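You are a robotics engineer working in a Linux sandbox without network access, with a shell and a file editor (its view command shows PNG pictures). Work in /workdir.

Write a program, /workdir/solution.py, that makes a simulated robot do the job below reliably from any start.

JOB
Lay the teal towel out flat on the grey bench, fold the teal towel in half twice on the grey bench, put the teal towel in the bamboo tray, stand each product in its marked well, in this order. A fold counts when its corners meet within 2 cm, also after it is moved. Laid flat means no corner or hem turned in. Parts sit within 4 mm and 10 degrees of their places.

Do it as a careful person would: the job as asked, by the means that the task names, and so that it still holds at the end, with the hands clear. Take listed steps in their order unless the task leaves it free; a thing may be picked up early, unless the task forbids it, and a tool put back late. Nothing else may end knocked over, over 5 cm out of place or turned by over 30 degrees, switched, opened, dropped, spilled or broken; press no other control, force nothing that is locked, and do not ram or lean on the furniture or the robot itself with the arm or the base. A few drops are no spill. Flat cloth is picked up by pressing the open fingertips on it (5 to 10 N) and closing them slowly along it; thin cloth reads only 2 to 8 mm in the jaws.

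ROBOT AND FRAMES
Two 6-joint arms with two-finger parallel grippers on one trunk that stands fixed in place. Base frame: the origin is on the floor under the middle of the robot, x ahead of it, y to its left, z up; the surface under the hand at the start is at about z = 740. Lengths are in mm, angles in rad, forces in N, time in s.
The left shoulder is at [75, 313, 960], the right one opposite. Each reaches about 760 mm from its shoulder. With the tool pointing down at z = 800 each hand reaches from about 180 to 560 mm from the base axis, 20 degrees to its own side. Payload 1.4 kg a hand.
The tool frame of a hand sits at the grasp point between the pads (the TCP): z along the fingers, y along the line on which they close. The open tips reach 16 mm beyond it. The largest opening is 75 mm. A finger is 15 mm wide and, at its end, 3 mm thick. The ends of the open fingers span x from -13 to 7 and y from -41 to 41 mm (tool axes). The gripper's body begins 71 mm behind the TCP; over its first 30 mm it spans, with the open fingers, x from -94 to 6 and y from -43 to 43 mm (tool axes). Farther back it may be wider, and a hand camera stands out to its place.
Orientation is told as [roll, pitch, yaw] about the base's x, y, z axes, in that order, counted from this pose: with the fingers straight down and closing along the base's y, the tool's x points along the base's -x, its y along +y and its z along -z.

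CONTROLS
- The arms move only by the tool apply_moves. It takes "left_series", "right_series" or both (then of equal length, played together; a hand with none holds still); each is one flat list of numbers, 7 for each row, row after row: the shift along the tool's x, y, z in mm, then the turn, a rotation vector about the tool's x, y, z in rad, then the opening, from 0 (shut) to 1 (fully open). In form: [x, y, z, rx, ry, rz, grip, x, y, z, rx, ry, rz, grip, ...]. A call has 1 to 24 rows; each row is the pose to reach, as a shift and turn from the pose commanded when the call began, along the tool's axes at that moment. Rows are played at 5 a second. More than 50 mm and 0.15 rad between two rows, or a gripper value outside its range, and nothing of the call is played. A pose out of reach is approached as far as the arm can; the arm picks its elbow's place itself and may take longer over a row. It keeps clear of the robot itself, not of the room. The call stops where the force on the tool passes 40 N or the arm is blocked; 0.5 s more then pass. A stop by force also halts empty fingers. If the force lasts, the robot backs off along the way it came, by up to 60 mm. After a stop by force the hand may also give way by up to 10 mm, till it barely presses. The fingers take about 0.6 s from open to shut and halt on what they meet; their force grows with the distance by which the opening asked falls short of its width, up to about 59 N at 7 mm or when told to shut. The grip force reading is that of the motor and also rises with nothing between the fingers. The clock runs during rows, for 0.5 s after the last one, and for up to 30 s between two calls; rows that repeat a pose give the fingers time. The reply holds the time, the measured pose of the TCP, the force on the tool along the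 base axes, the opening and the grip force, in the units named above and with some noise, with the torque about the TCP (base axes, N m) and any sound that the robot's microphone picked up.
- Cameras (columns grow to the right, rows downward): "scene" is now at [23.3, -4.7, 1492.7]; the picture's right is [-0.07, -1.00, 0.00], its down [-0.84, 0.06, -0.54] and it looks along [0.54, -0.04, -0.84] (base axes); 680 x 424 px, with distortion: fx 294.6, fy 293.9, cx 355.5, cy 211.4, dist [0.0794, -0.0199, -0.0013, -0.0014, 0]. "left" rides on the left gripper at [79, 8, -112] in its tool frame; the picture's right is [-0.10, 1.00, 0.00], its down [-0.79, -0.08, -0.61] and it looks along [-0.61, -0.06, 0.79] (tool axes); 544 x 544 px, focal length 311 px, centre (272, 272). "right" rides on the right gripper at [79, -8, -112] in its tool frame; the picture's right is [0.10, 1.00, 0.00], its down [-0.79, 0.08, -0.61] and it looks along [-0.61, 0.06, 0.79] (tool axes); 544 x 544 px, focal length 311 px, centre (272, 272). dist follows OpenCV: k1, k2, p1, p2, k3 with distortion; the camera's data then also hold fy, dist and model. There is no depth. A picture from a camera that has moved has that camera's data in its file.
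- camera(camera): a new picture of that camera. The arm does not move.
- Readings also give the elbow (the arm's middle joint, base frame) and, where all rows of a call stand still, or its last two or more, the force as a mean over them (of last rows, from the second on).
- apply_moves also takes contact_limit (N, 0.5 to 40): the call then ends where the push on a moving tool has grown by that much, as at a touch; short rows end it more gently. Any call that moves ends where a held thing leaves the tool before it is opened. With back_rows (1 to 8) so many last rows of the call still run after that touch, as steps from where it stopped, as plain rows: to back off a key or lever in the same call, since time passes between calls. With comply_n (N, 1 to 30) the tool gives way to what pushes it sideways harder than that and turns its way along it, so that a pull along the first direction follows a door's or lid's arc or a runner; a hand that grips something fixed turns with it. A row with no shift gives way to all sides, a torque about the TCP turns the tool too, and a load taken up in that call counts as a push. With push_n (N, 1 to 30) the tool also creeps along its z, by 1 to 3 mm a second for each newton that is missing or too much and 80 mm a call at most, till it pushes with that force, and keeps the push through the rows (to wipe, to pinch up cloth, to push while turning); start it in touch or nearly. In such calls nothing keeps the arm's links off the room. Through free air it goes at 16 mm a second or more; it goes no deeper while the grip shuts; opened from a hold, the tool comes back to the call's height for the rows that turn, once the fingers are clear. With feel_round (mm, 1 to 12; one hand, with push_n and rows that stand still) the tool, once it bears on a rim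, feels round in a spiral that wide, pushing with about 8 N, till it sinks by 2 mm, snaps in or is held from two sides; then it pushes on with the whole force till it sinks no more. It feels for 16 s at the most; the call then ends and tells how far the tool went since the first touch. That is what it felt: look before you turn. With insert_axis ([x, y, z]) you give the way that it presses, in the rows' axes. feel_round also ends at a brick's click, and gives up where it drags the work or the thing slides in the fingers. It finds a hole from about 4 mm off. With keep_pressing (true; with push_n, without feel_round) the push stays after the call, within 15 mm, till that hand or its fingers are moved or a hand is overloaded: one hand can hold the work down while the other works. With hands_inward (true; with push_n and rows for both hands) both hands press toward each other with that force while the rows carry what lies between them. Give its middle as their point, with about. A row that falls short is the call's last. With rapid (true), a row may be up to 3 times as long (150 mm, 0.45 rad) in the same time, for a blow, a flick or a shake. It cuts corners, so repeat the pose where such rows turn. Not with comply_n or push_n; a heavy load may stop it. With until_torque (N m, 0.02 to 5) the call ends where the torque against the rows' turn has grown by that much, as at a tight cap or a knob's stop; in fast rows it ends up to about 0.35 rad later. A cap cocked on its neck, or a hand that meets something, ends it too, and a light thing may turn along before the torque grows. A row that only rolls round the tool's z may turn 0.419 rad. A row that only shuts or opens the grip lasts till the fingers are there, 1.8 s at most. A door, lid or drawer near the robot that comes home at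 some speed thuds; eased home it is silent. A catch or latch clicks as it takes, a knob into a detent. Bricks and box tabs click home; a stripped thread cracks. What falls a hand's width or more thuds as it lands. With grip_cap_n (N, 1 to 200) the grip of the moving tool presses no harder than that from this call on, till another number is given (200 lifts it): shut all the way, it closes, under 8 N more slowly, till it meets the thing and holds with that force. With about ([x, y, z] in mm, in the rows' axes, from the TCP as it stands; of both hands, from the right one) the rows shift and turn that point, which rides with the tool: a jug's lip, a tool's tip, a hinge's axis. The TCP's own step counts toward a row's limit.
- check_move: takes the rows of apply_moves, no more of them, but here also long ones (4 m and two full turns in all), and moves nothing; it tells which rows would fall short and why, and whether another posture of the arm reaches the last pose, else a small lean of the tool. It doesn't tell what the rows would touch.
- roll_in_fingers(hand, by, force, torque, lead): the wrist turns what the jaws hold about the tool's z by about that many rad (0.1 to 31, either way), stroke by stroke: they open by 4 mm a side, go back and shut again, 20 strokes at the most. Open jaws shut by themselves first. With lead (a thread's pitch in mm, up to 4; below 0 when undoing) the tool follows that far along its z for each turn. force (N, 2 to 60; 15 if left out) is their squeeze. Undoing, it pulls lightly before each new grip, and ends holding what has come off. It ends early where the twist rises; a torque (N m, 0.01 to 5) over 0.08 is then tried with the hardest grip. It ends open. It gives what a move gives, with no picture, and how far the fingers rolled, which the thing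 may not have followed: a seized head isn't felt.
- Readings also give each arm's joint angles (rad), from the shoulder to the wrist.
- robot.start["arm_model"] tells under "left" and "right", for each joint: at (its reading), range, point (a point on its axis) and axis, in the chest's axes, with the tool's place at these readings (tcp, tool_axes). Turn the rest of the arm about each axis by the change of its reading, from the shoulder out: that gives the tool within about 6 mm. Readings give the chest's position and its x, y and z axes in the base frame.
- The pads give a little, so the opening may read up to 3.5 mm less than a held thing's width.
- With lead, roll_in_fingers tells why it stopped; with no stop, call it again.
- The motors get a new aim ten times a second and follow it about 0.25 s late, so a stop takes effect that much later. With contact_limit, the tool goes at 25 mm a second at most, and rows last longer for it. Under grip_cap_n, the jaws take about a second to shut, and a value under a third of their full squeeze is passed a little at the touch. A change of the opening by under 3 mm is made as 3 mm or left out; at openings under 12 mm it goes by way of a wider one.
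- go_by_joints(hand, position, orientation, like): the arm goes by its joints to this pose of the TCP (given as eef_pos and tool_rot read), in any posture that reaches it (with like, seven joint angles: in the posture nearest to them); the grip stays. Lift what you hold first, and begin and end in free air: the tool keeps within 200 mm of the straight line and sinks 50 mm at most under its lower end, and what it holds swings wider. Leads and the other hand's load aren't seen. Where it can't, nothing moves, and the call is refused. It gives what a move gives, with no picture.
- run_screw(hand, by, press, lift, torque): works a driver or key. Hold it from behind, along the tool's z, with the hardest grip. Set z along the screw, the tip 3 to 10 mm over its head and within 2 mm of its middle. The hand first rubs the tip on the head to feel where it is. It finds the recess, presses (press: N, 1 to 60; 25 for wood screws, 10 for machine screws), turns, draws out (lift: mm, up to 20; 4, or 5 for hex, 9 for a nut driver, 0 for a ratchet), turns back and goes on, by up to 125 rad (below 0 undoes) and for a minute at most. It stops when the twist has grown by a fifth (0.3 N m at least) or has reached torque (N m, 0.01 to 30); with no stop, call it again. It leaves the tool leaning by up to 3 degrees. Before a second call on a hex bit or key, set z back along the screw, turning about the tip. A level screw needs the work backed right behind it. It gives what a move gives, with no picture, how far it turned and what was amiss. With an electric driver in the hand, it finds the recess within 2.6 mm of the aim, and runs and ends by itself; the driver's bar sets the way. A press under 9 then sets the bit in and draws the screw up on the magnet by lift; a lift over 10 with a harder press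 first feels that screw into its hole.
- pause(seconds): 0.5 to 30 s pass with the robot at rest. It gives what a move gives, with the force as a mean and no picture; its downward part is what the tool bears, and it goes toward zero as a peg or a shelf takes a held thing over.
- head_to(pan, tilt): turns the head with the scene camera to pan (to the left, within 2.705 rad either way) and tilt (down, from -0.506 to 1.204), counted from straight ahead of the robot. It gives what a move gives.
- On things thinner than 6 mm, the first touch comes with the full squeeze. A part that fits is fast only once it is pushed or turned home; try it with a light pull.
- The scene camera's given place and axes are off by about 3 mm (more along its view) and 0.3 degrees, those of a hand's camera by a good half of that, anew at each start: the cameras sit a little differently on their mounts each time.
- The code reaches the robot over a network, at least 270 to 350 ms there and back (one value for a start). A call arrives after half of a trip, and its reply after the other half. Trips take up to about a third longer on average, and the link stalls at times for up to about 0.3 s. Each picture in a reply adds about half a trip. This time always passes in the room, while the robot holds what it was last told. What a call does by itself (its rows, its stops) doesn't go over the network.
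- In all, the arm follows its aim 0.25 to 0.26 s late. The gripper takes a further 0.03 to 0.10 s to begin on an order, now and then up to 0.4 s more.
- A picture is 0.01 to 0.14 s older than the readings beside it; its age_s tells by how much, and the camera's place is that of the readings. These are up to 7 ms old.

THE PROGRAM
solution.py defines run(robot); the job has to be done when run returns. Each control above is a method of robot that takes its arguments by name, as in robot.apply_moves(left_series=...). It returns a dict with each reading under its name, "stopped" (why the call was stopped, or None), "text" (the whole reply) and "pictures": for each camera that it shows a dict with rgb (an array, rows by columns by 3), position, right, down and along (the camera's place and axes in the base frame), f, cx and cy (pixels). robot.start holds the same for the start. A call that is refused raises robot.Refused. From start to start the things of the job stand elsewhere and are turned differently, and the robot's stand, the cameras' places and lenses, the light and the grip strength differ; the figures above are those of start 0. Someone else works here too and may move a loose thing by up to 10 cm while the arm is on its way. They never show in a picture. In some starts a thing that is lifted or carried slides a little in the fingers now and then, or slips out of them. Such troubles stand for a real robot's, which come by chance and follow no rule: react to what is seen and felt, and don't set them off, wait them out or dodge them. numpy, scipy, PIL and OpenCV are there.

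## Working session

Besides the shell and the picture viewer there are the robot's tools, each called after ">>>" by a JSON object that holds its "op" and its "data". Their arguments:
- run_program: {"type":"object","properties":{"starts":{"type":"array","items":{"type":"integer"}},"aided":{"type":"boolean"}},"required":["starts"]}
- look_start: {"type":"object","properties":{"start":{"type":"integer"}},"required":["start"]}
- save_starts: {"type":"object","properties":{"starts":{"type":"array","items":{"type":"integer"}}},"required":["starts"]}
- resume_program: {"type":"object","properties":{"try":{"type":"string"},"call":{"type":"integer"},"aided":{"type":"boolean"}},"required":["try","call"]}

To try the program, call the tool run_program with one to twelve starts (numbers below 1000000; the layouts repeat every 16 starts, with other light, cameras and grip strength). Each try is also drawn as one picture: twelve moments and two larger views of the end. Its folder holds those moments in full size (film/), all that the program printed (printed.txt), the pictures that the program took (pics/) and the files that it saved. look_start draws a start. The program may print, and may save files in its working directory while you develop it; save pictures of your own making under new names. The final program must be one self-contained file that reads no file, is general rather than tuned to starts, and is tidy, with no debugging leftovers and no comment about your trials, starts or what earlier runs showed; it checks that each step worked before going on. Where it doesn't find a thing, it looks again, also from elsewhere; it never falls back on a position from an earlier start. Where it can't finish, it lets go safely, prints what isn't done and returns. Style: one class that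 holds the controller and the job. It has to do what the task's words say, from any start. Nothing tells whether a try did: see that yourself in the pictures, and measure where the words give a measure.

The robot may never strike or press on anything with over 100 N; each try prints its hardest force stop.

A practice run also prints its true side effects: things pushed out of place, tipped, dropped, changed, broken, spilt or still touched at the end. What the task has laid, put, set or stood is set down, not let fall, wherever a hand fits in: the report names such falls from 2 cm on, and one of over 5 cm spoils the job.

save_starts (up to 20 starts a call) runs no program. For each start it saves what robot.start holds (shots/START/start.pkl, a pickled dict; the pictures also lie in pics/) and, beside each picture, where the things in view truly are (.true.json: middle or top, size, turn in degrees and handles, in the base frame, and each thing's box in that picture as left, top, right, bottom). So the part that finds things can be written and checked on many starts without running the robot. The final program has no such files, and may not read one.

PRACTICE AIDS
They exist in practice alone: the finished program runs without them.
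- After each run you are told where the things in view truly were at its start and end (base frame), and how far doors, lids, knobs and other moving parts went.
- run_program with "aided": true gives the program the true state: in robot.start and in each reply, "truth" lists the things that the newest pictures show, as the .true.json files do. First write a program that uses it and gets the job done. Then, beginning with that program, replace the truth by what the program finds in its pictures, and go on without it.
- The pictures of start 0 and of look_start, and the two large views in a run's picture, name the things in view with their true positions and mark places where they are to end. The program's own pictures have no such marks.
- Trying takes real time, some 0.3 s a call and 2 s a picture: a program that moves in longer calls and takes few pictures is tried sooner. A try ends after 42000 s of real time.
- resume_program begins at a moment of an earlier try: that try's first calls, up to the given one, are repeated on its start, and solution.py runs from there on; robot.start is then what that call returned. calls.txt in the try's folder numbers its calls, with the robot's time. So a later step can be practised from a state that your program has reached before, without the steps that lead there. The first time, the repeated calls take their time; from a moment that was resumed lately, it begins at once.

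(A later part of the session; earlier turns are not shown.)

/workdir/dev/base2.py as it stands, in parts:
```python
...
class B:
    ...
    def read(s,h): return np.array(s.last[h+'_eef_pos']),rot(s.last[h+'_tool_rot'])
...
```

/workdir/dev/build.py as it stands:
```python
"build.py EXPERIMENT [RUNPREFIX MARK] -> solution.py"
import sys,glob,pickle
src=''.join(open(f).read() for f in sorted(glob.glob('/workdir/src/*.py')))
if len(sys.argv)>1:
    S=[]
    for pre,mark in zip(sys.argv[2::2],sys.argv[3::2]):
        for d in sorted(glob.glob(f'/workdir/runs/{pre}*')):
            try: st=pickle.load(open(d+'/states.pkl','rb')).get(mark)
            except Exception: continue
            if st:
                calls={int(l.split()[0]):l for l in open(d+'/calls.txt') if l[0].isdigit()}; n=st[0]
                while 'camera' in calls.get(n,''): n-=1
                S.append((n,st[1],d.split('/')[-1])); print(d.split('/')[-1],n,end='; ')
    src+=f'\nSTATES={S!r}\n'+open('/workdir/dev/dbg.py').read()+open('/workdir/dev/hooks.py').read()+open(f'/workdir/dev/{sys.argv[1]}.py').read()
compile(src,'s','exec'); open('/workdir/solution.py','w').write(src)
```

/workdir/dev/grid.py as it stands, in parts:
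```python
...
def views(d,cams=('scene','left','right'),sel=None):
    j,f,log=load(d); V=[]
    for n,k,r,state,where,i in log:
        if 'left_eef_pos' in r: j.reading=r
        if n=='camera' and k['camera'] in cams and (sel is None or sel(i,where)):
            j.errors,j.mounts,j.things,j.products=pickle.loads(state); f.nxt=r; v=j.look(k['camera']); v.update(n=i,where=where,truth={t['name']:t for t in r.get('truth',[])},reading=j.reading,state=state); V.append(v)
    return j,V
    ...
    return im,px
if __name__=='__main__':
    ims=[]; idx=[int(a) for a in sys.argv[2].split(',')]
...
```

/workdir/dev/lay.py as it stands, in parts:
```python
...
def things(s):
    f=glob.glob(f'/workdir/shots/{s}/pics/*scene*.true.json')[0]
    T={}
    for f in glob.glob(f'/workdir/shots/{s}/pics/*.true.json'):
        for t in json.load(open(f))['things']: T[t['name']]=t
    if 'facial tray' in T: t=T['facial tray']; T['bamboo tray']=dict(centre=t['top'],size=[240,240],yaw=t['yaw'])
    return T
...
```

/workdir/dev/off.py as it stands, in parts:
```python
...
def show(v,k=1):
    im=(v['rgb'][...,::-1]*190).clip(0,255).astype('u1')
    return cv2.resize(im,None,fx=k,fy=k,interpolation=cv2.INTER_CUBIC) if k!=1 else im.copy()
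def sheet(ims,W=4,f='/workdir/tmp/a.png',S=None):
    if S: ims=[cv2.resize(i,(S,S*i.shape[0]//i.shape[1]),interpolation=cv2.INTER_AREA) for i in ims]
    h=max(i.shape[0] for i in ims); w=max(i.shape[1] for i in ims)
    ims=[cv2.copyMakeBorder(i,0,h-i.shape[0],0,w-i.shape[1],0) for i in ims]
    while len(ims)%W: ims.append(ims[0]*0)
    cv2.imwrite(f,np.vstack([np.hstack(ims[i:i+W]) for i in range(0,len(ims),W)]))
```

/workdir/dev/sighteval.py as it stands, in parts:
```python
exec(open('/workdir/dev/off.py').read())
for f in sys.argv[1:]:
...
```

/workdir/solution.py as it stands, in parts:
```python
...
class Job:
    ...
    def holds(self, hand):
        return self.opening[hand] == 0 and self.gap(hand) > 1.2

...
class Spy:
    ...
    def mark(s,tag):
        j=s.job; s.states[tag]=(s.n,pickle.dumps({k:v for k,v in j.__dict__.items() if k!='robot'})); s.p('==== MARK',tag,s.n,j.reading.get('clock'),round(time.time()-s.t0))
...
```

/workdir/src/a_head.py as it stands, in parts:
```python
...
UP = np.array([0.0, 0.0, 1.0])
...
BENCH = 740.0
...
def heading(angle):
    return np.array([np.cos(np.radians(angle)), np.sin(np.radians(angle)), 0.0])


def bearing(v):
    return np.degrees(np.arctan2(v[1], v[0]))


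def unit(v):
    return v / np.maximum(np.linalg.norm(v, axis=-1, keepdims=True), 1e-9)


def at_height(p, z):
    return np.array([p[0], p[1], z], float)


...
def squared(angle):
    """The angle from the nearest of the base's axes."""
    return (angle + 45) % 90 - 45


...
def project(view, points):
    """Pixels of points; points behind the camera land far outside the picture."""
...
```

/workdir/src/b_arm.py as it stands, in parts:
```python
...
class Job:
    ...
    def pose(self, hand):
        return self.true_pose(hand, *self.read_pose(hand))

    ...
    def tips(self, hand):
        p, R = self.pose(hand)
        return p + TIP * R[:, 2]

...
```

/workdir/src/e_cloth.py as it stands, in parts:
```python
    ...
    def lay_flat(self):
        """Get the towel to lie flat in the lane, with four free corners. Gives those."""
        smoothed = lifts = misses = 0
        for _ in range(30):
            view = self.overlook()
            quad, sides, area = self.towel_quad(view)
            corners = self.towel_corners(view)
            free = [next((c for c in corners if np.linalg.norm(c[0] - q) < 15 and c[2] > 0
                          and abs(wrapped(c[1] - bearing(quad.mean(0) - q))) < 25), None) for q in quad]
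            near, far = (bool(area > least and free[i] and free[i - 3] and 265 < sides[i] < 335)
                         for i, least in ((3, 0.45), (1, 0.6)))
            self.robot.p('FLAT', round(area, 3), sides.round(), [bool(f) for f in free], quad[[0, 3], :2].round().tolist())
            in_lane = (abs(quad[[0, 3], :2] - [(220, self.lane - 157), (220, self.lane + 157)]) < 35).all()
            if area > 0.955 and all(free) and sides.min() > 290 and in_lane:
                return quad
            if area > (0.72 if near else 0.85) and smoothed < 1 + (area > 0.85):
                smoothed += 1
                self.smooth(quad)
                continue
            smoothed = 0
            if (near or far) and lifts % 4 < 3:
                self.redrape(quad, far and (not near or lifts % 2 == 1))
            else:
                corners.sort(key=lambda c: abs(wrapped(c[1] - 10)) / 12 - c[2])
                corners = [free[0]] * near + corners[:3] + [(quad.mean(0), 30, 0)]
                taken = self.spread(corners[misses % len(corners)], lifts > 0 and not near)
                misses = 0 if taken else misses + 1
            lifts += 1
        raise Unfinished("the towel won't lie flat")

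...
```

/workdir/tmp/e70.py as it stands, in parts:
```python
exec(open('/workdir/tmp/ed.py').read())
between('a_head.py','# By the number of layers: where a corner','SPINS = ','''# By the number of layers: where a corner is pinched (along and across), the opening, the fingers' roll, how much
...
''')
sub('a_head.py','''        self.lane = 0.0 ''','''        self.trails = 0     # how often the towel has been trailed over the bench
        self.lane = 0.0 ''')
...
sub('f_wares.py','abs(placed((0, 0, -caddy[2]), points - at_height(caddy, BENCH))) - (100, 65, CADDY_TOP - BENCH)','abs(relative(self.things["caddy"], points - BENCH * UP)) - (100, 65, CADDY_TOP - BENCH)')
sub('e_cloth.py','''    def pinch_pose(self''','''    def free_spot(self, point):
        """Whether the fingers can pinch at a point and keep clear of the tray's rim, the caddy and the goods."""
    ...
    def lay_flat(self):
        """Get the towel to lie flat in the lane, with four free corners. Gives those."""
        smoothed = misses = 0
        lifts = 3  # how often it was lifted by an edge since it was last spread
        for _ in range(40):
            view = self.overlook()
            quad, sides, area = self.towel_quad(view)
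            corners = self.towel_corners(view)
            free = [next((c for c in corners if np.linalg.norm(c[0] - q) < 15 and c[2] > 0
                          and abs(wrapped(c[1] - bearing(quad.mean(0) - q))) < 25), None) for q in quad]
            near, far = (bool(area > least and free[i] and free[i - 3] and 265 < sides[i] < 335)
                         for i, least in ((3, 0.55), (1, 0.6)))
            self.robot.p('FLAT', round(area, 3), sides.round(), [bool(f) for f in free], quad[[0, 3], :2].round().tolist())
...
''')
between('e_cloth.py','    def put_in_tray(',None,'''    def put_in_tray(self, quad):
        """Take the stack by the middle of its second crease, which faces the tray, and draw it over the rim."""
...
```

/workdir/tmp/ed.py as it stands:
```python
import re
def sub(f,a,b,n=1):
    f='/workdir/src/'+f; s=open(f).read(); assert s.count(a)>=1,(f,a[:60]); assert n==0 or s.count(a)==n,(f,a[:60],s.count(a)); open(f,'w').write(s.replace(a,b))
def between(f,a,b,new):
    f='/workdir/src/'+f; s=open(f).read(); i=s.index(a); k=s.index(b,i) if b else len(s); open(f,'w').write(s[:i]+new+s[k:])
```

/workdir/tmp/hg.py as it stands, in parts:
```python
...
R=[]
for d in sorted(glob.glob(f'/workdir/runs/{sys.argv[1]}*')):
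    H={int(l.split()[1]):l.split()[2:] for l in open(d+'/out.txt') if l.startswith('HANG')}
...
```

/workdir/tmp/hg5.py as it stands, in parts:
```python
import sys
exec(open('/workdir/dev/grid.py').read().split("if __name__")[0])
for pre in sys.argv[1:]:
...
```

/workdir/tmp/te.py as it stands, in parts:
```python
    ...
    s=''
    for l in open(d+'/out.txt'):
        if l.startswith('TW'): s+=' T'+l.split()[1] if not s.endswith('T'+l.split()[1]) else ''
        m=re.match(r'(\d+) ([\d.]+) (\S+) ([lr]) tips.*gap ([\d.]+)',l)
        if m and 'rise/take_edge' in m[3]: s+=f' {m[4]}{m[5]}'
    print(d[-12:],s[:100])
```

```bash
cd /workdir; grep -n "self.lane = 0.0" src/*; rm -r src; cp -r src_bak_69 src; sed -i "s/sub('a_head.py','''        self.lane = 0.0 '''/sub('b_arm.py','''        self.lane = 0.0 '''/" tmp/e70.py; python3 tmp/e70.py && echo edited; cat > dev/hooks.py <<'E'
ORD={}
def fmt(x): return str(np.round(x).astype(int).tolist()).replace(' ','')
def towel_hooks(j,s,limit):
    def corners(): return np.array(s.truth['teal towel']['own_corners'])
    def tw(layers,q,L,a): s.p('TW',layers,q.round().tolist(),L.round(),round(a,3),corners().tolist()); ORD['q']=q; s.mark('tw%d'%s.n)
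    def gap(i,h,g):
        c=corners(); s.p('PEEK',{11:'f1',17:'f2',22:'tray'}[int(h-BENCH)],'right',s.n,g)
        if h==BENCH+11:
            if i==3:
                r=np.argsort(c[:,1]); R=sorted(r[:2],key=lambda i:c[i,2]); Lf=sorted(r[2:],key=lambda i:c[i,2]); ORD['o']=[R[0],R[1],Lf[1],Lf[0]]
                A,B,C,D=c[ORD['o']]; u=unit(at_height(A+B-C-D,0)); F=np.array([u,np.cross(u,UP)]).T
                print('f1',fmt([(B-A)@F,(C-D)@F*[-1,1]]),end='')
            print(' m%.0f'%g,end='' if i==3 else '|')
        else:
            A,B,C,D=c[ORD.get('o',[0,1,2,3])]; q=ORD['q']; q=np.roll(q,3-np.linalg.norm(q-c.mean(0),axis=1).argmin(),0); yaw=bearing(q[1]+q[2]-q[0]-q[3]); F=np.array([-heading(yaw),heading(yaw+90)]).T
            x=fmt(np.array([B-A,C-A,D-A])@F); d=np.linalg.norm(c[:,None,:2]-c[:,:2],axis=-1).max()
            print('TRAY'+fmt(relative(j.things['tray']*[1,1,0]+[0,0,squared(j.things['tray'][2])],q.mean(0))[:2]) if h==BENCH+22 else '',x,'%.0f m%.0f'%(d,g),end='|')
    def again():
        print('AGAIN',int(j.reading['clock']),end=' '); s.mark('again%d'%s.n)
    def held(c):
        h='left' if j.holds('left') or j.pose('left')[0][2]<880 else 'right'
        s.p('HOLD',h,s.n,round(c[2]),j.gap(h)); ORD['new']=h
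        print('%s%d/%.0f'%(h[0].upper(),c[2],j.gap(h)),end='')
    def hung(c):
        T=corners(); d=np.linalg.norm(T-j.tips('right'),axis=1); k=d.argmin(); s.p('HANG',s.n,d.round(),c)
        if ORD.pop('new',0)=='right': print('n%d'%(d<60).sum(),end='')
        if c is None: print('.',end='')
        else:
            e=np.linalg.norm(T[:,:2]-c[0][:2],axis=1); print('+' if e.min()<18 and (e.argmin()-k)%2 else '-',end='')
    s.__dict__.update(tw=tw,gap=gap,again=again,held=held,hung=hung)
    p=s.p
    def guard(*a):
        p(*a)
        if a[0]=='FLAT':
            print(' %d'%(100*a[1]),end=' ')
            if j.reading['clock']>limit: raise RuntimeError('long')
    s.p=guard
E
python3 dev/build.py x22 && python3 -c "
src=open('/workdir/solution.py').read(); ns={}; exec(src,ns); print('ok')"; grep -n "relative(" src/*.py | wc -l; cat dev/off.py | head -40
```

```text
src/b_arm.py:21:        self.lane = 0.0     # y of the middle of the free strip of bench in front of the robot
edited
ok
6
"offline access to logged pictures"
import pickle,sys,glob,time,os
import numpy as np
np.set_printoptions(suppress=True,linewidth=200,precision=2)
exec(''.join(open(f).read() for f in sorted(glob.glob('/workdir/src/*.py'))))
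class Fake:
    def __init__(s,st): s.start=st
    def camera(s,camera): return s.nxt
def views_of(run,job=None):
    st,log=pickle.load(open(f'/workdir/runs/{run}/log.pkl','rb')); f=Fake(st); j=job or Job(f if 'left_eef_pos' in st else Fake(next(q[2] for q in log if 'left_eef_pos' in q[2]))); j.robot=f; V=[]; T={}
    for i,(n,k,r,*_) in enumerate(log):
        if 'left_eef_pos' in r: j.reading=r
        if n=='camera':
            f.nxt=r; v=j.look(k['camera']); v['n']=i+1; v['truth']={t['name']:t for t in r.get('truth',[])}; V.append(v); T.update(v['truth'])
    return j,V,T
def show(v,k=1):
    im=(v['rgb'][...,::-1]*190).clip(0,255).astype('u1')
    return cv2.resize(im,None,fx=k,fy=k,interpolation=cv2.INTER_CUBIC) if k!=1 else im.copy()
def sheet(ims,W=4,f='/workdir/tmp/a.png',S=None):
    if S: ims=[cv2.resize(i,(S,S*i.shape[0]//i.shape[1]),interpolation=cv2.INTER_AREA) for i in ims]
    h=max(i.shape[0] for i in ims); w=max(i.shape[1] for i in ims)
    ims=[cv2.copyMakeBorder(i,0,h-i.shape[0],0,w-i.shape[1],0) for i in ims]
    while len(ims)%W: ims.append(ims[0]*0)
    cv2.imwrite(f,np.vstack([np.hstack(ims[i:i+W]) for i in range(0,len(ims),W)]))
```

```bash
cd /workdir; python3 - <<'E'
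exec(open('/workdir/tmp/ed.py').read())
sub('e_cloth.py','''        smoothed = misses = 0
        lifts = 3  # how often it was lifted by an edge since it was last spread
''','''        smoothed = lifts = misses = 0
''')
E
python3 dev/build.py x22 && echo built
```

```text
built
```

>>> {"op": "run_program", "data": {"starts": [144,145,146,147,148,149,150,151,152,153,154,155], "aided": true}}

```text
start 144: the program ran to its end; ended at 766 s after 271 calls; force stops 0; side effects: none; picture: runs/070_start144/film.png
truly, at the start (base frame, mm): teal towel middle [404.0, 1.0, 758.0], its own corners [[280.0, -23.0, 743.0], [403.0, -98.0, 743.0], [526.0, -28.0, 743.0], [370.0, 110.0, 743.0]], 35% lying open; grey bench top [600.0, -55.0, 740.0], turned -90.0 degrees; facial tray top [399.0, -414.0, 745.0], turned -112.0 degrees; facial caddy middle [657.0, 210.0, 750.0], turned 38.0 degrees; small cleanser bottle middle [472.0, 266.0, 792.0], turned -85.0 degrees; small toner bottle middle [478.0, 199.0, 788.0], turned -85.0 degrees; small serum bottle middle [467.0, 334.0, 781.0], turned -85.0 degrees; small mask jar middle [410.0, 193.0, 769.0], turned -85.0 degrees; small cream jar middle [399.0, 329.0, 768.0], turned -85.0 degrees; small eye gel vial middle [405.0, 261.0, 776.0], turned -85.0 degrees; goods board middle [439.0, 264.0, 744.0], turned -85.0 degrees
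truly, at the end (base frame, mm): teal towel middle [415.0, -77.0, 755.0], its own corners [[510.0, -36.0, 751.0], [374.0, -52.0, 743.0], [446.0, 20.0, 754.0], [252.0, -174.0, 763.0]], 32% lying open; grey bench top [600.0, -55.0, 740.0], turned -90.0 degrees; facial tray top [399.0, -414.0, 745.0], turned -112.0 degrees; facial caddy middle [657.0, 210.0, 750.0], turned 38.0 degrees; small cleanser bottle middle [472.0, 266.0, 792.0], turned -85.0 degrees; small toner bottle middle [478.0, 199.0, 788.0], turned -85.0 degrees; small serum bottle middle [467.0, 334.0, 781.0], turned -85.0 degrees; small mask jar middle [410.0, 193.0, 769.0], turned -85.0 degrees; small cream jar middle [399.0, 329.0, 768.0], turned -85.0 degrees; small eye gel vial middle [405.0, 261.0, 776.0], turned -85.0 degrees; bamboo tray middle [399.0, -414.0, 751.0], turned -112.0 degrees; goods board middle [439.0, 264.0, 744.0], turned -85.0 degrees
 33 R19/4n1+L27/3 94  96 f1 [[8,6],[-11,8]] m16 m4| [[7,9],[14,2],[-6,0]] 21 m24| [[6,8],[15,6],[2,4]] 16 m15|TRAY[-6,3] [[9,8],[19,4],[0,-5]] 21 minf|AGAIN 305  25 R23/75 25 R14/4n0...... 21 R26/4n0...-L17/4 38 R24/4n1......... 40 R13/2n1......... 31 EXC RuntimeError('long')

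start 145: the program ran to its end; ended at 852 s after 309 calls; force stops 0; side effects: none; picture: runs/070_start145/film.png
truly, at the start (base frame, mm): teal towel middle [404.0, 1.0, 758.0], its own corners [[280.0, -23.0, 743.0], [403.0, -98.0, 743.0], [526.0, -28.0, 743.0], [370.0, 110.0, 743.0]], 35% lying open; grey bench top [600.0, -55.0, 740.0], turned -90.0 degrees; facial tray top [405.0, -368.0, 745.0], turned -71.0 degrees; facial caddy middle [634.0, 233.0, 750.0], turned 106.0 degrees; small cleanser bottle middle [462.0, 247.0, 792.0], turned -90.0 degrees; small toner bottle middle [463.0, 179.0, 788.0], turned -90.0 degrees; small serum bottle middle [461.0, 315.0, 781.0], turned -90.0 degrees; small mask jar middle [395.0, 178.0, 769.0], turned -90.0 degrees; small cream jar middle [393.0, 314.0, 768.0], turned -90.0 degrees; small eye gel vial middle [394.0, 246.0, 776.0], turned -90.0 degrees; bamboo tray middle [405.0, -368.0, 751.0], turned -71.0 degrees; goods board middle [428.0, 247.0, 744.0], turned -90.0 degrees
truly, at the end (base frame, mm): teal towel middle [358.0, -66.0, 756.0], its own corners [[424.0, 39.0, 743.0], [442.0, -25.0, 788.0], [272.0, -238.0, 761.0], [463.0, -24.0, 758.0]], 34% lying open; grey bench top [600.0, -55.0, 740.0], turned -90.0 degrees; facial tray top [405.0, -368.0, 745.0], turned -71.0 degrees; facial caddy middle [634.0, 233.0, 750.0], turned 106.0 degrees; small cleanser bottle middle [462.0, 247.0, 792.0], turned -90.0 degrees; small toner bottle middle [463.0, 179.0, 788.0], turned -90.0 degrees; small serum bottle middle [461.0, 315.0, 781.0], turned -90.0 degrees; small mask jar middle [395.0, 178.0, 769.0], turned -90.0 degrees; small cream jar middle [393.0, 314.0, 768.0],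 turned -90.0 degrees; small eye gel vial middle [394.0, 246.0, 776.0], turned -90.0 degrees; bamboo tray middle [405.0, -368.0, 751.0], turned -71.0 degrees; goods board middle [428.0, 247.0, 744.0], turned -90.0 degrees
 33 R20/4n1+L16/4 90  96 f1 [[5,-7],[-8,2]] m8 m11| [[5,-1],[-5,6],[-17,9]] 25 m29| [[5,-3],[0,7],[-16,16]] 28 m34| [[6,-3],[1,7],[-16,16]] 28 m36|AGAIN 274  24 R32/4n0-L20/75-L26/75...-L24/3 52 R28/4n1...... 30 R24/75 30 R10/45 30 R0/45 30 R0/7n0... 30 R28/5n1...... 38 R19/4n1...+R17/4n1..... 33 EXC RuntimeError('long')

start 146: the program ran to its end; ended at 733 s after 269 calls; force stops 0; side effects: none; picture: runs/070_start146/film.png
truly, at the start (base frame, mm): teal towel middle [404.0, 1.0, 758.0], its own corners [[280.0, -23.0, 743.0], [403.0, -98.0, 743.0], [526.0, -28.0, 743.0], [370.0, 110.0, 743.0]], 35% lying open; grey bench top [600.0, -55.0, 740.0], turned -90.0 degrees; facial tray top [349.0, -353.0, 745.0], turned -75.0 degrees; facial caddy middle [654.0, 155.0, 750.0], turned 75.0 degrees; small cleanser bottle middle [466.0, 233.0, 792.0], turned -92.0 degrees; small toner bottle middle [464.0, 165.0, 788.0], turned -92.0 degrees; small serum bottle middle [467.0, 301.0, 781.0], turned -92.0 degrees; small mask jar middle [396.0, 167.0, 769.0], turned -92.0 degrees; small cream jar middle [400.0, 303.0, 768.0], turned -92.0 degrees; small eye gel vial middle [398.0, 235.0, 776.0], turned -92.0 degrees; bamboo tray middle [349.0, -353.0, 751.0], turned -75.0 degrees; goods board middle [432.0, 234.0, 744.0], turned -92.0 degrees
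truly, at the end (base frame, mm): teal towel middle [424.0, -97.0, 755.0], its own corners [[337.0, -158.0, 757.0], [412.0, -24.0, 743.0], [595.0, -19.0, 744.0], [395.0, -115.0, 743.0]], 37% lying open; grey bench top [600.0, -55.0, 740.0], turned -90.0 degrees; facial tray top [349.0, -353.0, 745.0], turned -75.0 degrees; facial caddy middle [654.0, 155.0, 750.0], turned 75.0 degrees; small cleanser bottle middle [466.0, 233.0, 792.0], turned -92.0 degrees; small toner bottle middle [464.0, 165.0, 788.0], turned -92.0 degrees; small serum bottle middle [467.0, 301.0, 781.0], turned -92.0 degrees; small mask jar middle [396.0, 167.0, 769.0], turned -92.0 degrees; small cream jar middle [400.0, 303.0, 768.0], turned -92.0 degrees; small eye gel vial middle [398.0, 235.0, 776.0], turned -92.0 degrees; bamboo tray middle [349.0, -353.0, 751.0], turned -75.0 degrees; goods board middle [432.0, 234.0, 744.0], turned -92.0 degrees
 34 R20/4n1+L21/4 92  97 f1 [[11,-3],[-10,10]] m15 m2| [[10,-1],[2,5],[-17,0]] 27 m31| [[9,-3],[8,2],[-14,11]] 26 m26| [[8,-2],[7,2],[-13,10]] 24 m28|AGAIN 270  25 R32/4n0...... 40 R30/3n1......... 30 R7/4n0...... 30 R30/75 30 R10/4n1..... 37 EXC RuntimeError('long')

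start 147: the program ran to its end; ended at 779 s after 280 calls; force stops 0; side effects: none; picture: runs/070_start147/film.png
truly, at the start (base frame, mm): teal towel middle [404.0, 1.0, 758.0], its own corners [[280.0, -23.0, 743.0], [403.0, -98.0, 743.0], [526.0, -28.0, 743.0], [370.0, 110.0, 743.0]], 35% lying open; grey bench top [600.0, -55.0, 740.0], turned -90.0 degrees; facial tray top [434.0, -433.0, 745.0], turned -121.0 degrees; facial caddy middle [641.0, 126.0, 750.0], turned -130.0 degrees; small cleanser bottle middle [475.0, 276.0, 792.0], turned -84.0 degrees; small toner bottle middle [482.0, 208.0, 788.0], turned -84.0 degrees; small serum bottle middle [467.0, 343.0, 781.0], turned -84.0 degrees; small mask jar middle [415.0, 201.0, 769.0], turned -84.0 degrees; small cream jar middle [399.0, 336.0, 768.0], turned -84.0 degrees; small eye gel vial middle [407.0, 268.0, 776.0], turned -84.0 degrees; goods board middle [441.0, 272.0, 744.0], turned -84.0 degrees; bamboo tray middle [434.0, -433.0, 751.0], turned -121.0 degrees
truly, at the end (base frame, mm): teal towel middle [391.0, -141.0, 753.0], its own corners [[405.0, -169.0, 743.0], [475.0, -177.0, 743.0], [251.0, -300.0, 751.0], [457.0, -178.0, 743.0]], 38% lying open; grey bench top [600.0, -55.0, 740.0], turned -90.0 degrees; facial tray top [434.0, -433.0, 745.0], turned -121.0 degrees; facial caddy middle [641.0, 126.0, 750.0], turned -130.0 degrees; small cleanser bottle middle [475.0, 276.0, 792.0], turned -84.0 degrees; small toner bottle middle [482.0, 208.0, 788.0], turned -84.0 degrees; small serum bottle middle [467.0, 343.0, 781.0], turned -84.0 degrees; small mask jar middle [415.0, 201.0, 769.0], turned -84.0 degrees; small cream jar middle [399.0, 336.0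, 768.0], turned -84.0 degrees; small eye gel vial middle [407.0, 268.0, 776.0], turned -84.0 degrees; bamboo tray middle [434.0, -433.0, 751.0], turned -121.0 degrees; goods board middle [441.0, 272.0, 744.0], turned -84.0 degrees
 33 R16/5n1+L24/4 89  96 f1 [[6,-3],[-9,5]] m12 m12| [[6,-3],[9,4],[-31,7]] 40 m44| [[5,-3],[9,3],[-8,7]] 17 m17|TRAY[0,0] [[5,-1],[6,8],[-15,11]] 23 minf|AGAIN 317  26 R32/2n0.....-L15/7 32 R9/5n0...... 38 R29/5n0....... 37 R23/4n1......... 37 EXC RuntimeError('long')

start 148: the program ran to its end; ended at 730 s after 253 calls; force stops 0; side effects: none; picture: runs/070_start148/film.png
truly, at the start (base frame, mm): teal towel middle [404.0, 1.0, 758.0], its own corners [[280.0, -23.0, 743.0], [403.0, -98.0, 743.0], [526.0, -28.0, 743.0], [370.0, 110.0, 743.0]], 35% lying open; grey bench top [600.0, -55.0, 740.0], turned -90.0 degrees; facial tray top [365.0, -434.0, 745.0], turned -77.0 degrees; facial caddy middle [647.0, 181.0, 750.0], turned 169.0 degrees; small cleanser bottle middle [468.0, 219.0, 792.0], turned -97.0 degrees; small toner bottle middle [460.0, 152.0, 788.0], turned -97.0 degrees; small serum bottle middle [477.0, 287.0, 781.0], turned -97.0 degrees; small mask jar middle [392.0, 160.0, 769.0], turned -97.0 degrees; small cream jar middle [409.0, 295.0, 768.0], turned -97.0 degrees; small eye gel vial middle [401.0, 228.0, 776.0], turned -97.0 degrees; goods board middle [435.0, 223.0, 744.0], turned -97.0 degrees; bamboo tray middle [365.0, -434.0, 751.0], turned -77.0 degrees
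truly, at the end (base frame, mm): teal towel middle [338.0, -76.0, 743.0], its own corners [[523.0, 55.0, 743.0], [209.0, 99.0, 744.0], [155.0, -207.0, 745.0], [460.0, -254.0, 746.0]], 100% lying open; grey bench top [600.0, -55.0, 740.0], turned -90.0 degrees; facial tray top [365.0, -434.0, 745.0], turned -77.0 degrees; facial caddy middle [647.0, 181.0, 750.0], turned 169.0 degrees; small cleanser bottle middle [468.0, 219.0, 792.0], turned -97.0 degrees; small toner bottle middle [460.0, 152.0, 788.0], turned -97.0 degrees; small serum bottle middle [477.0, 287.0, 781.0], turned -97.0 degrees; small mask jar middle [392.0, 160.0, 769.0], turned -97.0 degrees; small cream jar middle [409.0, 295.0, 768.0], turned -97.0 degrees; small eye gel vial middle [401.0, 228.0, 776.0], turned -97.0 degrees; bamboo tray middle [365.0, -434.0, 751.0], turned -77.0 degrees; goods board middle [435.0, 223.0, 744.0], turned -97.0 degrees
 33 R19/5n1+L20/4 77  71  97 f1 [[3,1],[-8,7]] m12 m4| [[4,4],[7,-1],[-6,-5]] 14 m16|TRAY[5,-5] [[0,2],[5,0],[-18,-2]] 23 m25|AGAIN 355  26 R32/4n0........ 35 R23/4n1...+L21/4 69 R28/4n1+L27/4 89  95  96 EXC RuntimeError('long')

start 149: the program ran to its end; ended at 732 s after 243 calls; force stops 0; side effects: none; picture: runs/070_start149/film.png
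truly, at the start (base frame, mm): teal towel middle [404.0, 1.0, 758.0], its own corners [[280.0, -23.0, 743.0], [403.0, -98.0, 743.0], [526.0, -28.0, 743.0], [370.0, 110.0, 743.0]], 35% lying open; grey bench top [600.0, -55.0, 740.0], turned -90.0 degrees; facial tray top [400.0, -438.0, 745.0], turned -100.0 degrees; facial caddy middle [677.0, 196.0, 750.0], turned 147.0 degrees; small cleanser bottle middle [485.0, 214.0, 792.0], turned -98.0 degrees; small toner bottle middle [476.0, 147.0, 788.0], turned -98.0 degrees; small serum bottle middle [495.0, 282.0, 781.0], turned -98.0 degrees; small mask jar middle [408.0, 157.0, 769.0], turned -98.0 degrees; small cream jar middle [427.0, 291.0, 768.0], turned -98.0 degrees; small eye gel vial middle [418.0, 224.0, 776.0], turned -98.0 degrees; goods board middle [452.0, 219.0, 744.0], turned -98.0 degrees; bamboo tray middle [400.0, -438.0, 751.0], turned -100.0 degrees
truly, at the end (base frame, mm): teal towel middle [372.0, -68.0, 743.0], its own corners [[538.0, 83.0, 743.0], [219.0, 93.0, 743.0], [207.0, -222.0, 743.0], [522.0, -229.0, 743.0]], 100% lying open; grey bench top [600.0, -55.0, 740.0], turned -90.0 degrees; facial tray top [400.0, -438.0, 745.0], turned -100.0 degrees; facial caddy middle [677.0, 196.0, 750.0], turned 147.0 degrees; small cleanser bottle middle [485.0, 214.0, 792.0], turned -98.0 degrees; small toner bottle middle [476.0, 147.0, 788.0], turned -98.0 degrees; small serum bottle middle [495.0, 282.0, 781.0], turned -98.0 degrees; small mask jar middle [408.0, 157.0, 769.0], turned -98.0 degrees; small cream jar middle [427.0, 291.0, 768.0], turned -98.0 degrees; small eye gel vial middle [418.0, 224.0, 776.0], turned -98.0 degrees; bamboo tray middle [400.0, -438.0, 751.0], turned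 -100.0 degrees; goods board middle [452.0, 219.0, 744.0], turned -98.0 degrees
 33 R20/4n1+L26/3.... 44 R26/2n1..... 44 R18/4 34 R12/5n1..... 43 R28/6n1+R25/5n1-L17/4 55 R17/5n1.......-L27/2 40 R7/5n1-L17/4 51 R29/4n1+L27/3 94  99 EXC RuntimeError('long')

start 150: the program ran to its end; ended at 839 s after 310 calls; force stops 0; side effects: none; picture: runs/070_start150/film.png
truly, at the start (base frame, mm): teal towel middle [404.0, 1.0, 758.0], its own corners [[280.0, -23.0, 743.0], [403.0, -98.0, 743.0], [526.0, -28.0, 743.0], [370.0, 110.0, 743.0]], 35% lying open; grey bench top [600.0, -55.0, 740.0], turned -90.0 degrees; facial tray top [407.0, -380.0, 745.0], turned -73.0 degrees; facial caddy middle [656.0, 152.0, 750.0], turned 155.0 degrees; small cleanser bottle middle [472.0, 240.0, 792.0], turned -99.0 degrees; small toner bottle middle [461.0, 173.0, 788.0], turned -99.0 degrees; small serum bottle middle [482.0, 307.0, 781.0], turned -99.0 degrees; small mask jar middle [394.0, 183.0, 769.0], turned -99.0 degrees; small cream jar middle [415.0, 318.0, 768.0], turned -99.0 degrees; small eye gel vial middle [405.0, 250.0, 776.0], turned -99.0 degrees; bamboo tray middle [407.0, -380.0, 751.0], turned -73.0 degrees; goods board middle [438.0, 245.0, 744.0], turned -99.0 degrees
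truly, at the end (base frame, mm): teal towel middle [405.0, -43.0, 747.0], its own corners [[249.0, -181.0, 758.0], [238.0, 73.0, 744.0], [527.0, 120.0, 764.0], [508.0, -174.0, 752.0]], 79% lying open; grey bench top [600.0, -55.0, 740.0], turned -90.0 degrees; facial tray top [407.0, -380.0, 745.0], turned -73.0 degrees; facial caddy middle [656.0, 152.0, 750.0], turned 155.0 degrees; small cleanser bottle middle [472.0, 240.0, 792.0], turned -99.0 degrees; small toner bottle middle [461.0, 173.0, 788.0], turned -99.0 degrees; small serum bottle middle [482.0, 307.0, 781.0], turned -99.0 degrees; small mask jar middle [394.0, 183.0, 769.0], turned -99.0 degrees; small cream jar middle [415.0, 318.0, 768.0], turned -99.0 degrees; small eye gel vial middle [405.0, 250.0, 776.0], turned -99.0 degrees; bamboo tray middle [407.0, -380.0, 751.0], turned -73.0 degrees; goods board middle [438.0, 245.0, 744.0], turned -99.0 degrees
 33 R20/4n1+L26/4 89  97 f1 [[8,-1],[-12,5]] m14 m3| [[8,-2],[10,-4],[-3,-5]] 13 m14|TRAY[11,5] [[2,-2],[2,0],[-20,0]] 22 minf|AGAIN 268  26 R29/4n0......... 34 R25/5n1......... 33 R18/75 33 R10/4n0..-L24/0..-R25/4n0... 40 R30/4n1....+L24/5 78 EXC RuntimeError('long')

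start 151: the program ran to its end; ended at 845 s after 317 calls; force stops 0; side effects: none; picture: runs/070_start151/film.png
truly, at the start (base frame, mm): teal towel middle [404.0, 1.0, 758.0], its own corners [[280.0, -23.0, 743.0], [403.0, -98.0, 743.0], [526.0, -28.0, 743.0], [370.0, 110.0, 743.0]], 35% lying open; grey bench top [600.0, -55.0, 740.0], turned -90.0 degrees; facial tray top [343.0, -437.0, 745.0], turned -107.0 degrees; facial caddy middle [676.0, 226.0, 750.0], turned -130.0 degrees; small cleanser bottle middle [477.0, 212.0, 792.0], turned -97.0 degrees; small toner bottle middle [470.0, 144.0, 788.0], turned -97.0 degrees; small serum bottle middle [494.0, 355.0, 773.0], turned -131.0 degrees; small mask jar middle [402.0, 152.0, 769.0], turned -97.0 degrees; small cream jar middle [418.0, 287.0, 768.0], turned -97.0 degrees; small eye gel vial middle [410.0, 219.0, 776.0], turned -97.0 degrees; goods board middle [444.0, 216.0, 744.0], turned -97.0 degrees
truly, at the end (base frame, mm): teal towel middle [391.0, -78.0, 751.0], its own corners [[257.0, -236.0, 762.0], [514.0, -120.0, 759.0], [420.0, -91.0, 743.0], [478.0, -37.0, 763.0]], 47% lying open; grey bench top [600.0, -55.0, 740.0], turned -90.0 degrees; facial tray top [343.0, -437.0, 745.0], turned -107.0 degrees; facial caddy middle [676.0, 226.0, 750.0], turned -130.0 degrees; small cleanser bottle middle [477.0, 215.0, 792.0], turned -96.0 degrees; small toner bottle middle [470.0, 148.0, 788.0], turned -96.0 degrees; small serum bottle middle [494.0, 355.0, 773.0], turned -131.0 degrees; small mask jar middle [403.0, 154.0, 769.0], turned -96.0 degrees; small cream jar middle [416.0, 290.0, 768.0], turned -96.0 degrees; small eye gel vial middle [410.0, 222.0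, 776.0], turned -96.0 degrees; bamboo tray middle [343.0, -437.0, 751.0], turned -107.0 degrees; goods board middle [443.0, 219.0, 744.0], turned -96.0 degrees
 33 R19/4n1+L26/4 92  97 f1 [[2,6],[-15,14]] m21 m6| [[3,8],[16,4],[-6,-1]] 22 m27| [[3,9],[21,8],[10,13]] 23 m15|TRAY[3,5] [[-1,8],[22,13],[6,11]] 25 minf|AGAIN 295  27 R28/75 27 R9/11n0....... 28 R22/4n0....... 39 R19/5n1......... 41 R14/3n1..-R19/3n1.....+L14/75 45 EXC RuntimeError('long')

start 152: the program ran to its end; ended at 743 s after 271 calls; force stops 0; side effects: none; picture: runs/070_start152/film.png
truly, at the start (base frame, mm): teal towel middle [404.0, 1.0, 758.0], its own corners [[280.0, -23.0, 743.0], [403.0, -98.0, 743.0], [526.0, -28.0, 743.0], [370.0, 110.0, 743.0]], 35% lying open; grey bench top [600.0, -55.0, 740.0], turned -90.0 degrees; facial tray top [355.0, -404.0, 745.0], turned -66.0 degrees; facial caddy middle [671.0, 267.0, 750.0], turned -168.0 degrees; small cleanser bottle middle [465.0, 250.0, 792.0], turned -95.0 degrees; small toner bottle middle [459.0, 182.0, 788.0], turned -95.0 degrees; small serum bottle middle [471.0, 318.0, 781.0], turned -95.0 degrees; small mask jar middle [391.0, 188.0, 769.0], turned -95.0 degrees; small cream jar middle [403.0, 324.0, 768.0], turned -95.0 degrees; small eye gel vial middle [397.0, 256.0, 776.0], turned -95.0 degrees; goods board middle [431.0, 253.0, 744.0], turned -95.0 degrees; bamboo tray middle [355.0, -404.0, 751.0], turned -66.0 degrees
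truly, at the end (base frame, mm): teal towel middle [433.0, -76.0, 752.0], its own corners [[272.0, -202.0, 778.0], [445.0, -64.0, 743.0], [526.0, -100.0, 743.0], [419.0, -58.0, 743.0]], 39% lying open; grey bench top [600.0, -55.0, 740.0], turned -90.0 degrees; facial tray top [355.0, -404.0, 745.0], turned -66.0 degrees; facial caddy middle [671.0, 267.0, 750.0], turned -168.0 degrees; small cleanser bottle middle [465.0, 250.0, 792.0], turned -95.0 degrees; small toner bottle middle [459.0, 182.0, 788.0], turned -95.0 degrees; small serum bottle middle [471.0, 318.0, 781.0], turned -95.0 degrees; small mask jar middle [391.0, 188.0, 769.0], turned -95.0 degrees; small cream jar middle [403.0, 324.0, 768.0], turned -95.0 degrees; small eye gel vial middle [397.0, 256.0, 776.0], turned -95.0 degrees; bamboo tray middle [355.0, -404.0, 751.0], turned -66.0 degrees; goods board middle [431.0, 253.0, 744.0], turned -95.0 degrees
 33 R11/4n1+L25/4 79  86  87  98 f1 [[6,2],[-9,7]] m11 m4| [[5,4],[11,4],[-5,1]] 16 m19| [[5,4],[13,4],[-2,10]] 16 m19|TRAY[-8,-3] [[5,3],[15,0],[-5,8]] 21 m25|AGAIN 362  25 R30/6n0...... 26 R15/4n1......... 34 R9/7n1.. 46 R24/4n1........ 37 EXC RuntimeError('long')

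start 153: the program ran to its end; ended at 736 s after 261 calls; force stops 0; side effects: none; picture: runs/070_start153/film.png
truly, at the start (base frame, mm): teal towel middle [404.0, -49.0, 758.0], its own corners [[280.0, -73.0, 743.0], [403.0, -148.0, 743.0], [526.0, -78.0, 743.0], [370.0, 60.0, 743.0]], 35% lying open; grey bench top [600.0, -105.0, 740.0], turned -90.0 degrees; facial tray top [383.0, -418.0, 745.0], turned -87.0 degrees; facial caddy middle [637.0, 104.0, 750.0], turned -6.0 degrees; small cleanser bottle middle [482.0, 204.0, 792.0], turned -89.0 degrees; small toner bottle middle [483.0, 136.0, 788.0], turned -89.0 degrees; small serum bottle middle [480.0, 272.0, 781.0], turned -89.0 degrees; small mask jar middle [415.0, 135.0, 769.0], turned -89.0 degrees; small cream jar middle [412.0, 271.0, 768.0], turned -89.0 degrees; small eye gel vial middle [414.0, 203.0, 776.0], turned -89.0 degrees; bamboo tray middle [383.0, -418.0, 751.0], turned -87.0 degrees; goods board middle [448.0, 204.0, 744.0], turned -89.0 degrees
truly, at the end (base frame, mm): teal towel middle [438.0, -131.0, 753.0], its own corners [[286.0, -292.0, 753.0], [436.0, -136.0, 743.0], [585.0, -128.0, 743.0], [470.0, -167.0, 743.0]], 40% lying open; grey bench top [600.0, -105.0, 740.0], turned -90.0 degrees; facial tray top [383.0, -418.0, 745.0], turned -87.0 degrees; facial caddy middle [637.0, 104.0, 750.0], turned -6.0 degrees; small cleanser bottle middle [482.0, 204.0, 792.0], turned -89.0 degrees; small toner bottle middle [483.0, 136.0, 788.0], turned -89.0 degrees; small serum bottle middle [480.0, 272.0, 781.0], turned -89.0 degrees; small mask jar middle [415.0, 135.0, 769.0], turned -89.0 degrees; small cream jar middle [412.0, 271.0, 768.0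], turned -89.0 degrees; small eye gel vial middle [414.0, 203.0, 776.0], turned -89.0 degrees; bamboo tray middle [383.0, -418.0, 751.0], turned -87.0 degrees; goods board middle [448.0, 204.0, 744.0], turned -89.0 degrees
 33 R16/5n1+L19/5 90  97 f1 [[4,-11],[-17,6]] m20 m17| [[8,-4],[-1,-5],[-9,-11]] 18 m18|TRAY[8,7] [[3,-4],[1,-4],[-19,-9]] 23 minf|AGAIN 287  26 R31/4n0....... 42 R22/4 41 R23/4 47 R30/4n1+R26/3n1.+L25/4 61 R24/5n1......... 37 EXC RuntimeError('long')

start 154: the program ran to its end; ended at 729 s after 273 calls; force stops 0; side effects: none; picture: runs/070_start154/film.png
truly, at the start (base frame, mm): teal towel middle [404.0, 1.0, 758.0], its own corners [[280.0, -23.0, 743.0], [403.0, -98.0, 743.0], [526.0, -28.0, 743.0], [370.0, 110.0, 743.0]], 35% lying open; grey bench top [600.0, -55.0, 740.0], turned -90.0 degrees; facial tray top [419.0, -454.0, 745.0], turned -70.0 degrees; facial caddy middle [663.0, 120.0, 750.0], turned -77.0 degrees; small cleanser bottle middle [473.0, 244.0, 792.0], turned -85.0 degrees; small toner bottle middle [478.0, 176.0, 788.0], turned -85.0 degrees; small serum bottle middle [452.0, 385.0, 752.0], turned -176.0 degrees; small mask jar middle [411.0, 170.0, 769.0], turned -85.0 degrees; small cream jar middle [399.0, 306.0, 768.0], turned -85.0 degrees; small eye gel vial middle [405.0, 238.0, 776.0], turned -85.0 degrees; goods board middle [439.0, 241.0, 744.0], turned -85.0 degrees; bamboo tray middle [419.0, -454.0, 751.0], turned -70.0 degrees
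truly, at the end (base frame, mm): teal towel middle [375.0, -70.0, 755.0], its own corners [[272.0, -245.0, 757.0], [491.0, -59.0, 743.0], [357.0, -66.0, 743.0], [477.0, -48.0, 746.0]], 34% lying open; grey bench top [600.0, -55.0, 740.0], turned -90.0 degrees; facial tray top [419.0, -454.0, 745.0], turned -70.0 degrees; facial caddy middle [663.0, 120.0, 750.0], turned -77.0 degrees; small cleanser bottle middle [473.0, 244.0, 792.0], turned -85.0 degrees; small toner bottle middle [478.0, 176.0, 788.0], turned -85.0 degrees; small serum bottle middle [452.0, 385.0, 752.0], turned -176.0 degrees; small mask jar middle [411.0, 170.0, 769.0], turned -85.0 degrees; small cream jar middle [399.0, 306.0, 768.0], turned -85.0 degrees; small eye gel vial middle [405.0, 238.0, 776.0], turned -85.0 degrees; bamboo tray middle [419.0, -454.0, 751.0], turned -70.0 degrees; goods board middle [439.0, 241.0, 744.0], turned -85.0 degrees
 33 R21/4n1+L27/5 79  84  96  98  98  89  97  97  96  99 f1 [[9,-1],[6,24]] m31AGAIN 382  50 R32/3 19 R14/5n0..... 37 R30/4n1.+R22/4n1...+R18/4n1... 32 EXC RuntimeError('long')

start 155: the program ran to its end; ended at 860 s after 326 calls; force stops 0; side effects: none; picture: runs/070_start155/film.png
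truly, at the start (base frame, mm): teal towel middle [404.0, 1.0, 758.0], its own corners [[280.0, -23.0, 743.0], [403.0, -98.0, 743.0], [526.0, -28.0, 743.0], [370.0, 110.0, 743.0]], 35% lying open; grey bench top [600.0, -55.0, 740.0], turned -90.0 degrees; facial tray top [324.0, -349.0, 745.0], turned -85.0 degrees; facial caddy middle [637.0, 150.0, 750.0], turned 8.0 degrees; small cleanser bottle middle [469.0, 241.0, 792.0], turned -84.0 degrees; small toner bottle middle [476.0, 174.0, 788.0], turned -84.0 degrees; small serum bottle middle [453.0, 383.0, 752.0], turned -172.0 degrees; small mask jar middle [408.0, 167.0, 769.0], turned -84.0 degrees; small cream jar middle [394.0, 302.0, 768.0], turned -84.0 degrees; small eye gel vial middle [401.0, 235.0, 776.0], turned -84.0 degrees; bamboo tray middle [324.0, -349.0, 751.0], turned -85.0 degrees; goods board middle [435.0, 238.0, 744.0], turned -84.0 degrees
truly, at the end (base frame, mm): teal towel middle [423.0, -107.0, 756.0], its own corners [[280.0, -241.0, 772.0], [521.0, -89.0, 747.0], [362.0, -75.0, 743.0], [538.0, -127.0, 743.0]], 33% lying open; grey bench top [600.0, -55.0, 740.0], turned -90.0 degrees; facial tray top [320.0, -351.0, 745.0], turned -84.0 degrees; facial caddy middle [637.0, 150.0, 750.0], turned 8.0 degrees; small cleanser bottle middle [469.0, 241.0, 792.0], turned -84.0 degrees; small toner bottle middle [476.0, 174.0, 788.0], turned -84.0 degrees; small serum bottle middle [453.0, 383.0, 752.0], turned -172.0 degrees; small mask jar middle [408.0, 167.0, 769.0], turned -84.0 degrees; small cream jar middle [394.0, 302.0, 768.0], turned -84.0 degrees; small eye gel vial middle [401.0, 235.0, 776.0], turned -84.0 degrees; bamboo tray middle [320.0, -351.0, 751.0], turned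 -84.0 degrees; goods board middle [435.0, 238.0, 744.0], turned -84.0 degrees
 34 R17/5n1+L27/4 89  97 f1 [[6,-3],[-17,12]] m21 m9| [[7,0],[-10,6],[-18,-2]] 25 m31| [[9,-2],[-6,10],[-13,11]] 25 m32| [[8,-2],[-6,11],[-15,11]] 26 m32|AGAIN 263  26 R32/8n0........ 23 R26/4n1.+L25/5 89  90  90  98  102 f1 [[13,-18],[-17,7]] m21 m27|AGAIN 606  53 R29/5n0....... 38 R23/4n1.....+L30/75... 33 EXC RuntimeError('long')
```

```bash
cd /workdir; cat > tmp/tw.py <<'E'
import glob,re,sys,numpy as np
exec(open('/workdir/dev/off.py').read())
def fmt(x): return str(np.round(x).astype(int).tolist()).replace(' ','')
for d in sorted(glob.glob(f'/workdir/runs/{sys.argv[1]}*')):
    s=''; o=None; last=''
    for l in open(d+'/out.txt'):
        if l.startswith('TW'):
            m=re.match(r'TW (\d) (\[\[.*?\]\]) (\[.*?\]) ([\d.]+) (\[\[.*\]\])',l); q=np.array(eval(m[2])); c=np.array(eval(m[5]))
            if m[1]=='2' and o is None:
                r=np.argsort(c[:,1]); R=sorted(r[:2],key=lambda i:c[i,2]); Lf=sorted(r[2:],key=lambda i:c[i,2]); o=[R[0],R[1],Lf[1],Lf[0]]
            if m[1]=='4' and float(m[4])<.32:
                A,B,C,D=c[o]; q=np.roll(q,3-np.linalg.norm(q-c.mean(0),axis=1).argmin(),0); yaw=bearing(q[1]+q[2]-q[0]-q[3]); F=np.array([-heading(yaw),heading(yaw+90)]).T
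                s+=f'\n    {last:12s}{fmt(np.array([B-A,C-A,D-A])@F):32s} A from crease {fmt((A-(q[1]+q[2])/2)@F[:,0])} yaw {yaw:.0f} z{fmt(c[o,2]-740)}'
        m=re.match(r'(\d+) ([\d.]+) (\S+) ([lr]) tips.*gap ([\d.]+)',l)
        if m:
            for w in('stroke','slide','put_in_tray','fold'):
                if w in m[3].split('/'): last=w
            if 'rise/take_edge/put_in' in m[3] or 'rise/take_edge' in m[3] and last=='put_in_tray': s+=' gap'+m[5]
        if l.startswith('==== MARK again'): break
    print(d[-3:],s)
E
python3 tmp/tw.py 070
```

```text
144 
    fold        [[7,9],[14,2],[-6,0]]            A from crease 141 yaw -8 z[3,9,11,21]
    stroke      [[6,8],[15,6],[2,4]]             A from crease 144 yaw -6 z[3,8,13,20]
    stroke      [[6,9],[15,6],[2,4]]             A from crease 146 yaw -5 z[3,8,13,20]
    slide       [[6,8],[14,7],[1,5]]             A from crease 154 yaw -121 z[3,8,14,20] gap7.0
    put_in_tray [[9,8],[19,4],[0,-5]]            A from crease 148 yaw -101 z[8,13,17,26]
145 
    fold        [[5,-1],[-5,6],[-17,9]]          A from crease 152 yaw -4 z[7,13,18,21]
    stroke      [[5,-3],[0,7],[-16,16]]          A from crease 157 yaw 0 z[5,11,15,20]
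    stroke      [[6,-3],[1,7],[-16,16]]          A from crease 156 yaw 9 z[5,11,16,20]
146 
    fold        [[10,-1],[2,5],[-17,0]]          A from crease 146 yaw 5 z[3,10,27,34]
    stroke      [[9,-3],[8,2],[-14,11]]          A from crease 153 yaw 10 z[5,11,18,28]
    stroke      [[8,-2],[7,2],[-13,10]]          A from crease 154 yaw 14 z[4,11,17,28]
147 
    fold        [[6,-3],[9,4],[-31,7]]           A from crease 150 yaw 1 z[7,13,19,26]
    stroke      [[5,-3],[9,3],[-8,7]]            A from crease 155 yaw 2 z[4,9,15,29]
    stroke      [[5,-3],[9,3],[-8,7]]            A from crease 156 yaw 2 z[4,9,15,29]
    slide       [[6,-2],[9,4],[-10,7]]           A from crease 154 yaw -123 z[4,9,15,29] gap7.8
    put_in_tray [[5,-1],[6,8],[-15,11]]          A from crease 148 yaw -111 z[8,14,20,33]
148 
    fold        [[4,4],[7,-1],[-6,-5]]           A from crease 151 yaw -14 z[3,10,18,22]
    fold        [[4,4],[7,-1],[-6,-5]]           A from crease 153 yaw -14 z[3,10,18,22]
    slide       [[3,5],[6,2],[-7,-3]]            A from crease 153 yaw -90 z[3,9,14,20] gap7.7
    put_in_tray [[0,2],[5,0],[-18,-2]]           A from crease 160 yaw -74 z[9,15,20,25]
149 
150 
    fold        [[8,-2],[10,-4],[-3,-5]]         A from crease 146 yaw 1 z[4,9,15,21]
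    fold        [[8,-2],[10,-4],[-3,-5]]         A from crease 147 yaw 1 z[4,9,15,21]
    slide       [[7,0],[9,-3],[-6,-3]]           A from crease 151 yaw -84 z[3,9,14,21] gap8.1
    put_in_tray [[2,-2],[2,0],[-20,0]]           A from crease 159 yaw -72 z[9,15,21,26]
151 
    fold        [[3,8],[16,4],[-6,-1]]           A from crease 148 yaw -6 z[3,10,15,24]
    stroke      [[3,9],[21,8],[10,13]]           A from crease 148 yaw -3 z[3,9,13,23]
    stroke      [[3,9],[21,8],[10,12]]           A from crease 150 yaw -3 z[3,9,13,23]
    slide       [[3,9],[21,9],[9,12]]            A from crease 145 yaw -115 z[3,9,13,23] gap7.5
    put_in_tray [[-1,8],[22,13],[6,11]]          A from crease 147 yaw -100 z[8,14,15,29]
152 
    fold        [[5,4],[11,4],[-5,1]]            A from crease 146 yaw -6 z[3,8,14,20]
    stroke      [[5,4],[13,4],[-2,10]]           A from crease 151 yaw -2 z[3,8,14,20]
    stroke      [[5,4],[13,4],[-2,10]]           A from crease 152 yaw -3 z[3,8,14,20]
    slide       [[6,4],[13,5],[-2,10]]           A from crease 151 yaw -87 z[3,8,14,20] gap8.0
    put_in_tray [[5,3],[15,1],[-5,8]]            A from crease 151 yaw -56 z[8,13,18,25]
153 
    fold        [[8,-4],[-1,-5],[-9,-11]]        A from crease 151 yaw -5 z[5,10,16,21]
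    fold        [[8,-4],[-1,-5],[-9,-11]]        A from crease 153 yaw -5 z[5,10,16,21]
    slide       [[8,-3],[-1,-3],[-10,-9]]        A from crease 150 yaw -94 z[6,10,16,21] gap7.2
    put_in_tray [[3,-4],[1,-4],[-19,-9]]         A from crease 155 yaw -83 z[11,15,21,26]
154 
155 
    fold        [[7,0],[-10,6],[-18,-2]]         A from crease 153 yaw -5 z[6,13,19,23]
    stroke      [[9,-2],[-6,10],[-13,11]]        A from crease 156 yaw -3 z[6,12,17,22]
    stroke      [[8,-2],[-6,11],[-15,11]]        A from crease 156 yaw -1 z[6,12,17,22]
```

```bash
cd /workdir; cat > tmp/ty.py <<'E'
import sys
exec(open('/workdir/dev/grid.py').read().split("if __name__")[0])
ims=[]
for d in sorted(glob.glob(f'/workdir/runs/{sys.argv[1]}*')):
    N=[int(l.split()[3]) for l in open(d+'/out.txt') if l.startswith('PEEK tray')]
    if not N: continue
    j,V=views(d,('right',),lambda i,w:i in N[:1]); v=V[0]; im=show(v)
    for q in v['truth']['teal towel']['own_corners']: cv2.circle(im,tuple(project(v,q).astype(int)),3,(0,0,255),-1)
    cv2.putText(im,d[-3:],(4,30),0,1,(0,0,0),2); ims.append(im)
sheet(ims,4,S=450)
E
python3 tmp/ty.py 070
```

```text
(no output)
```

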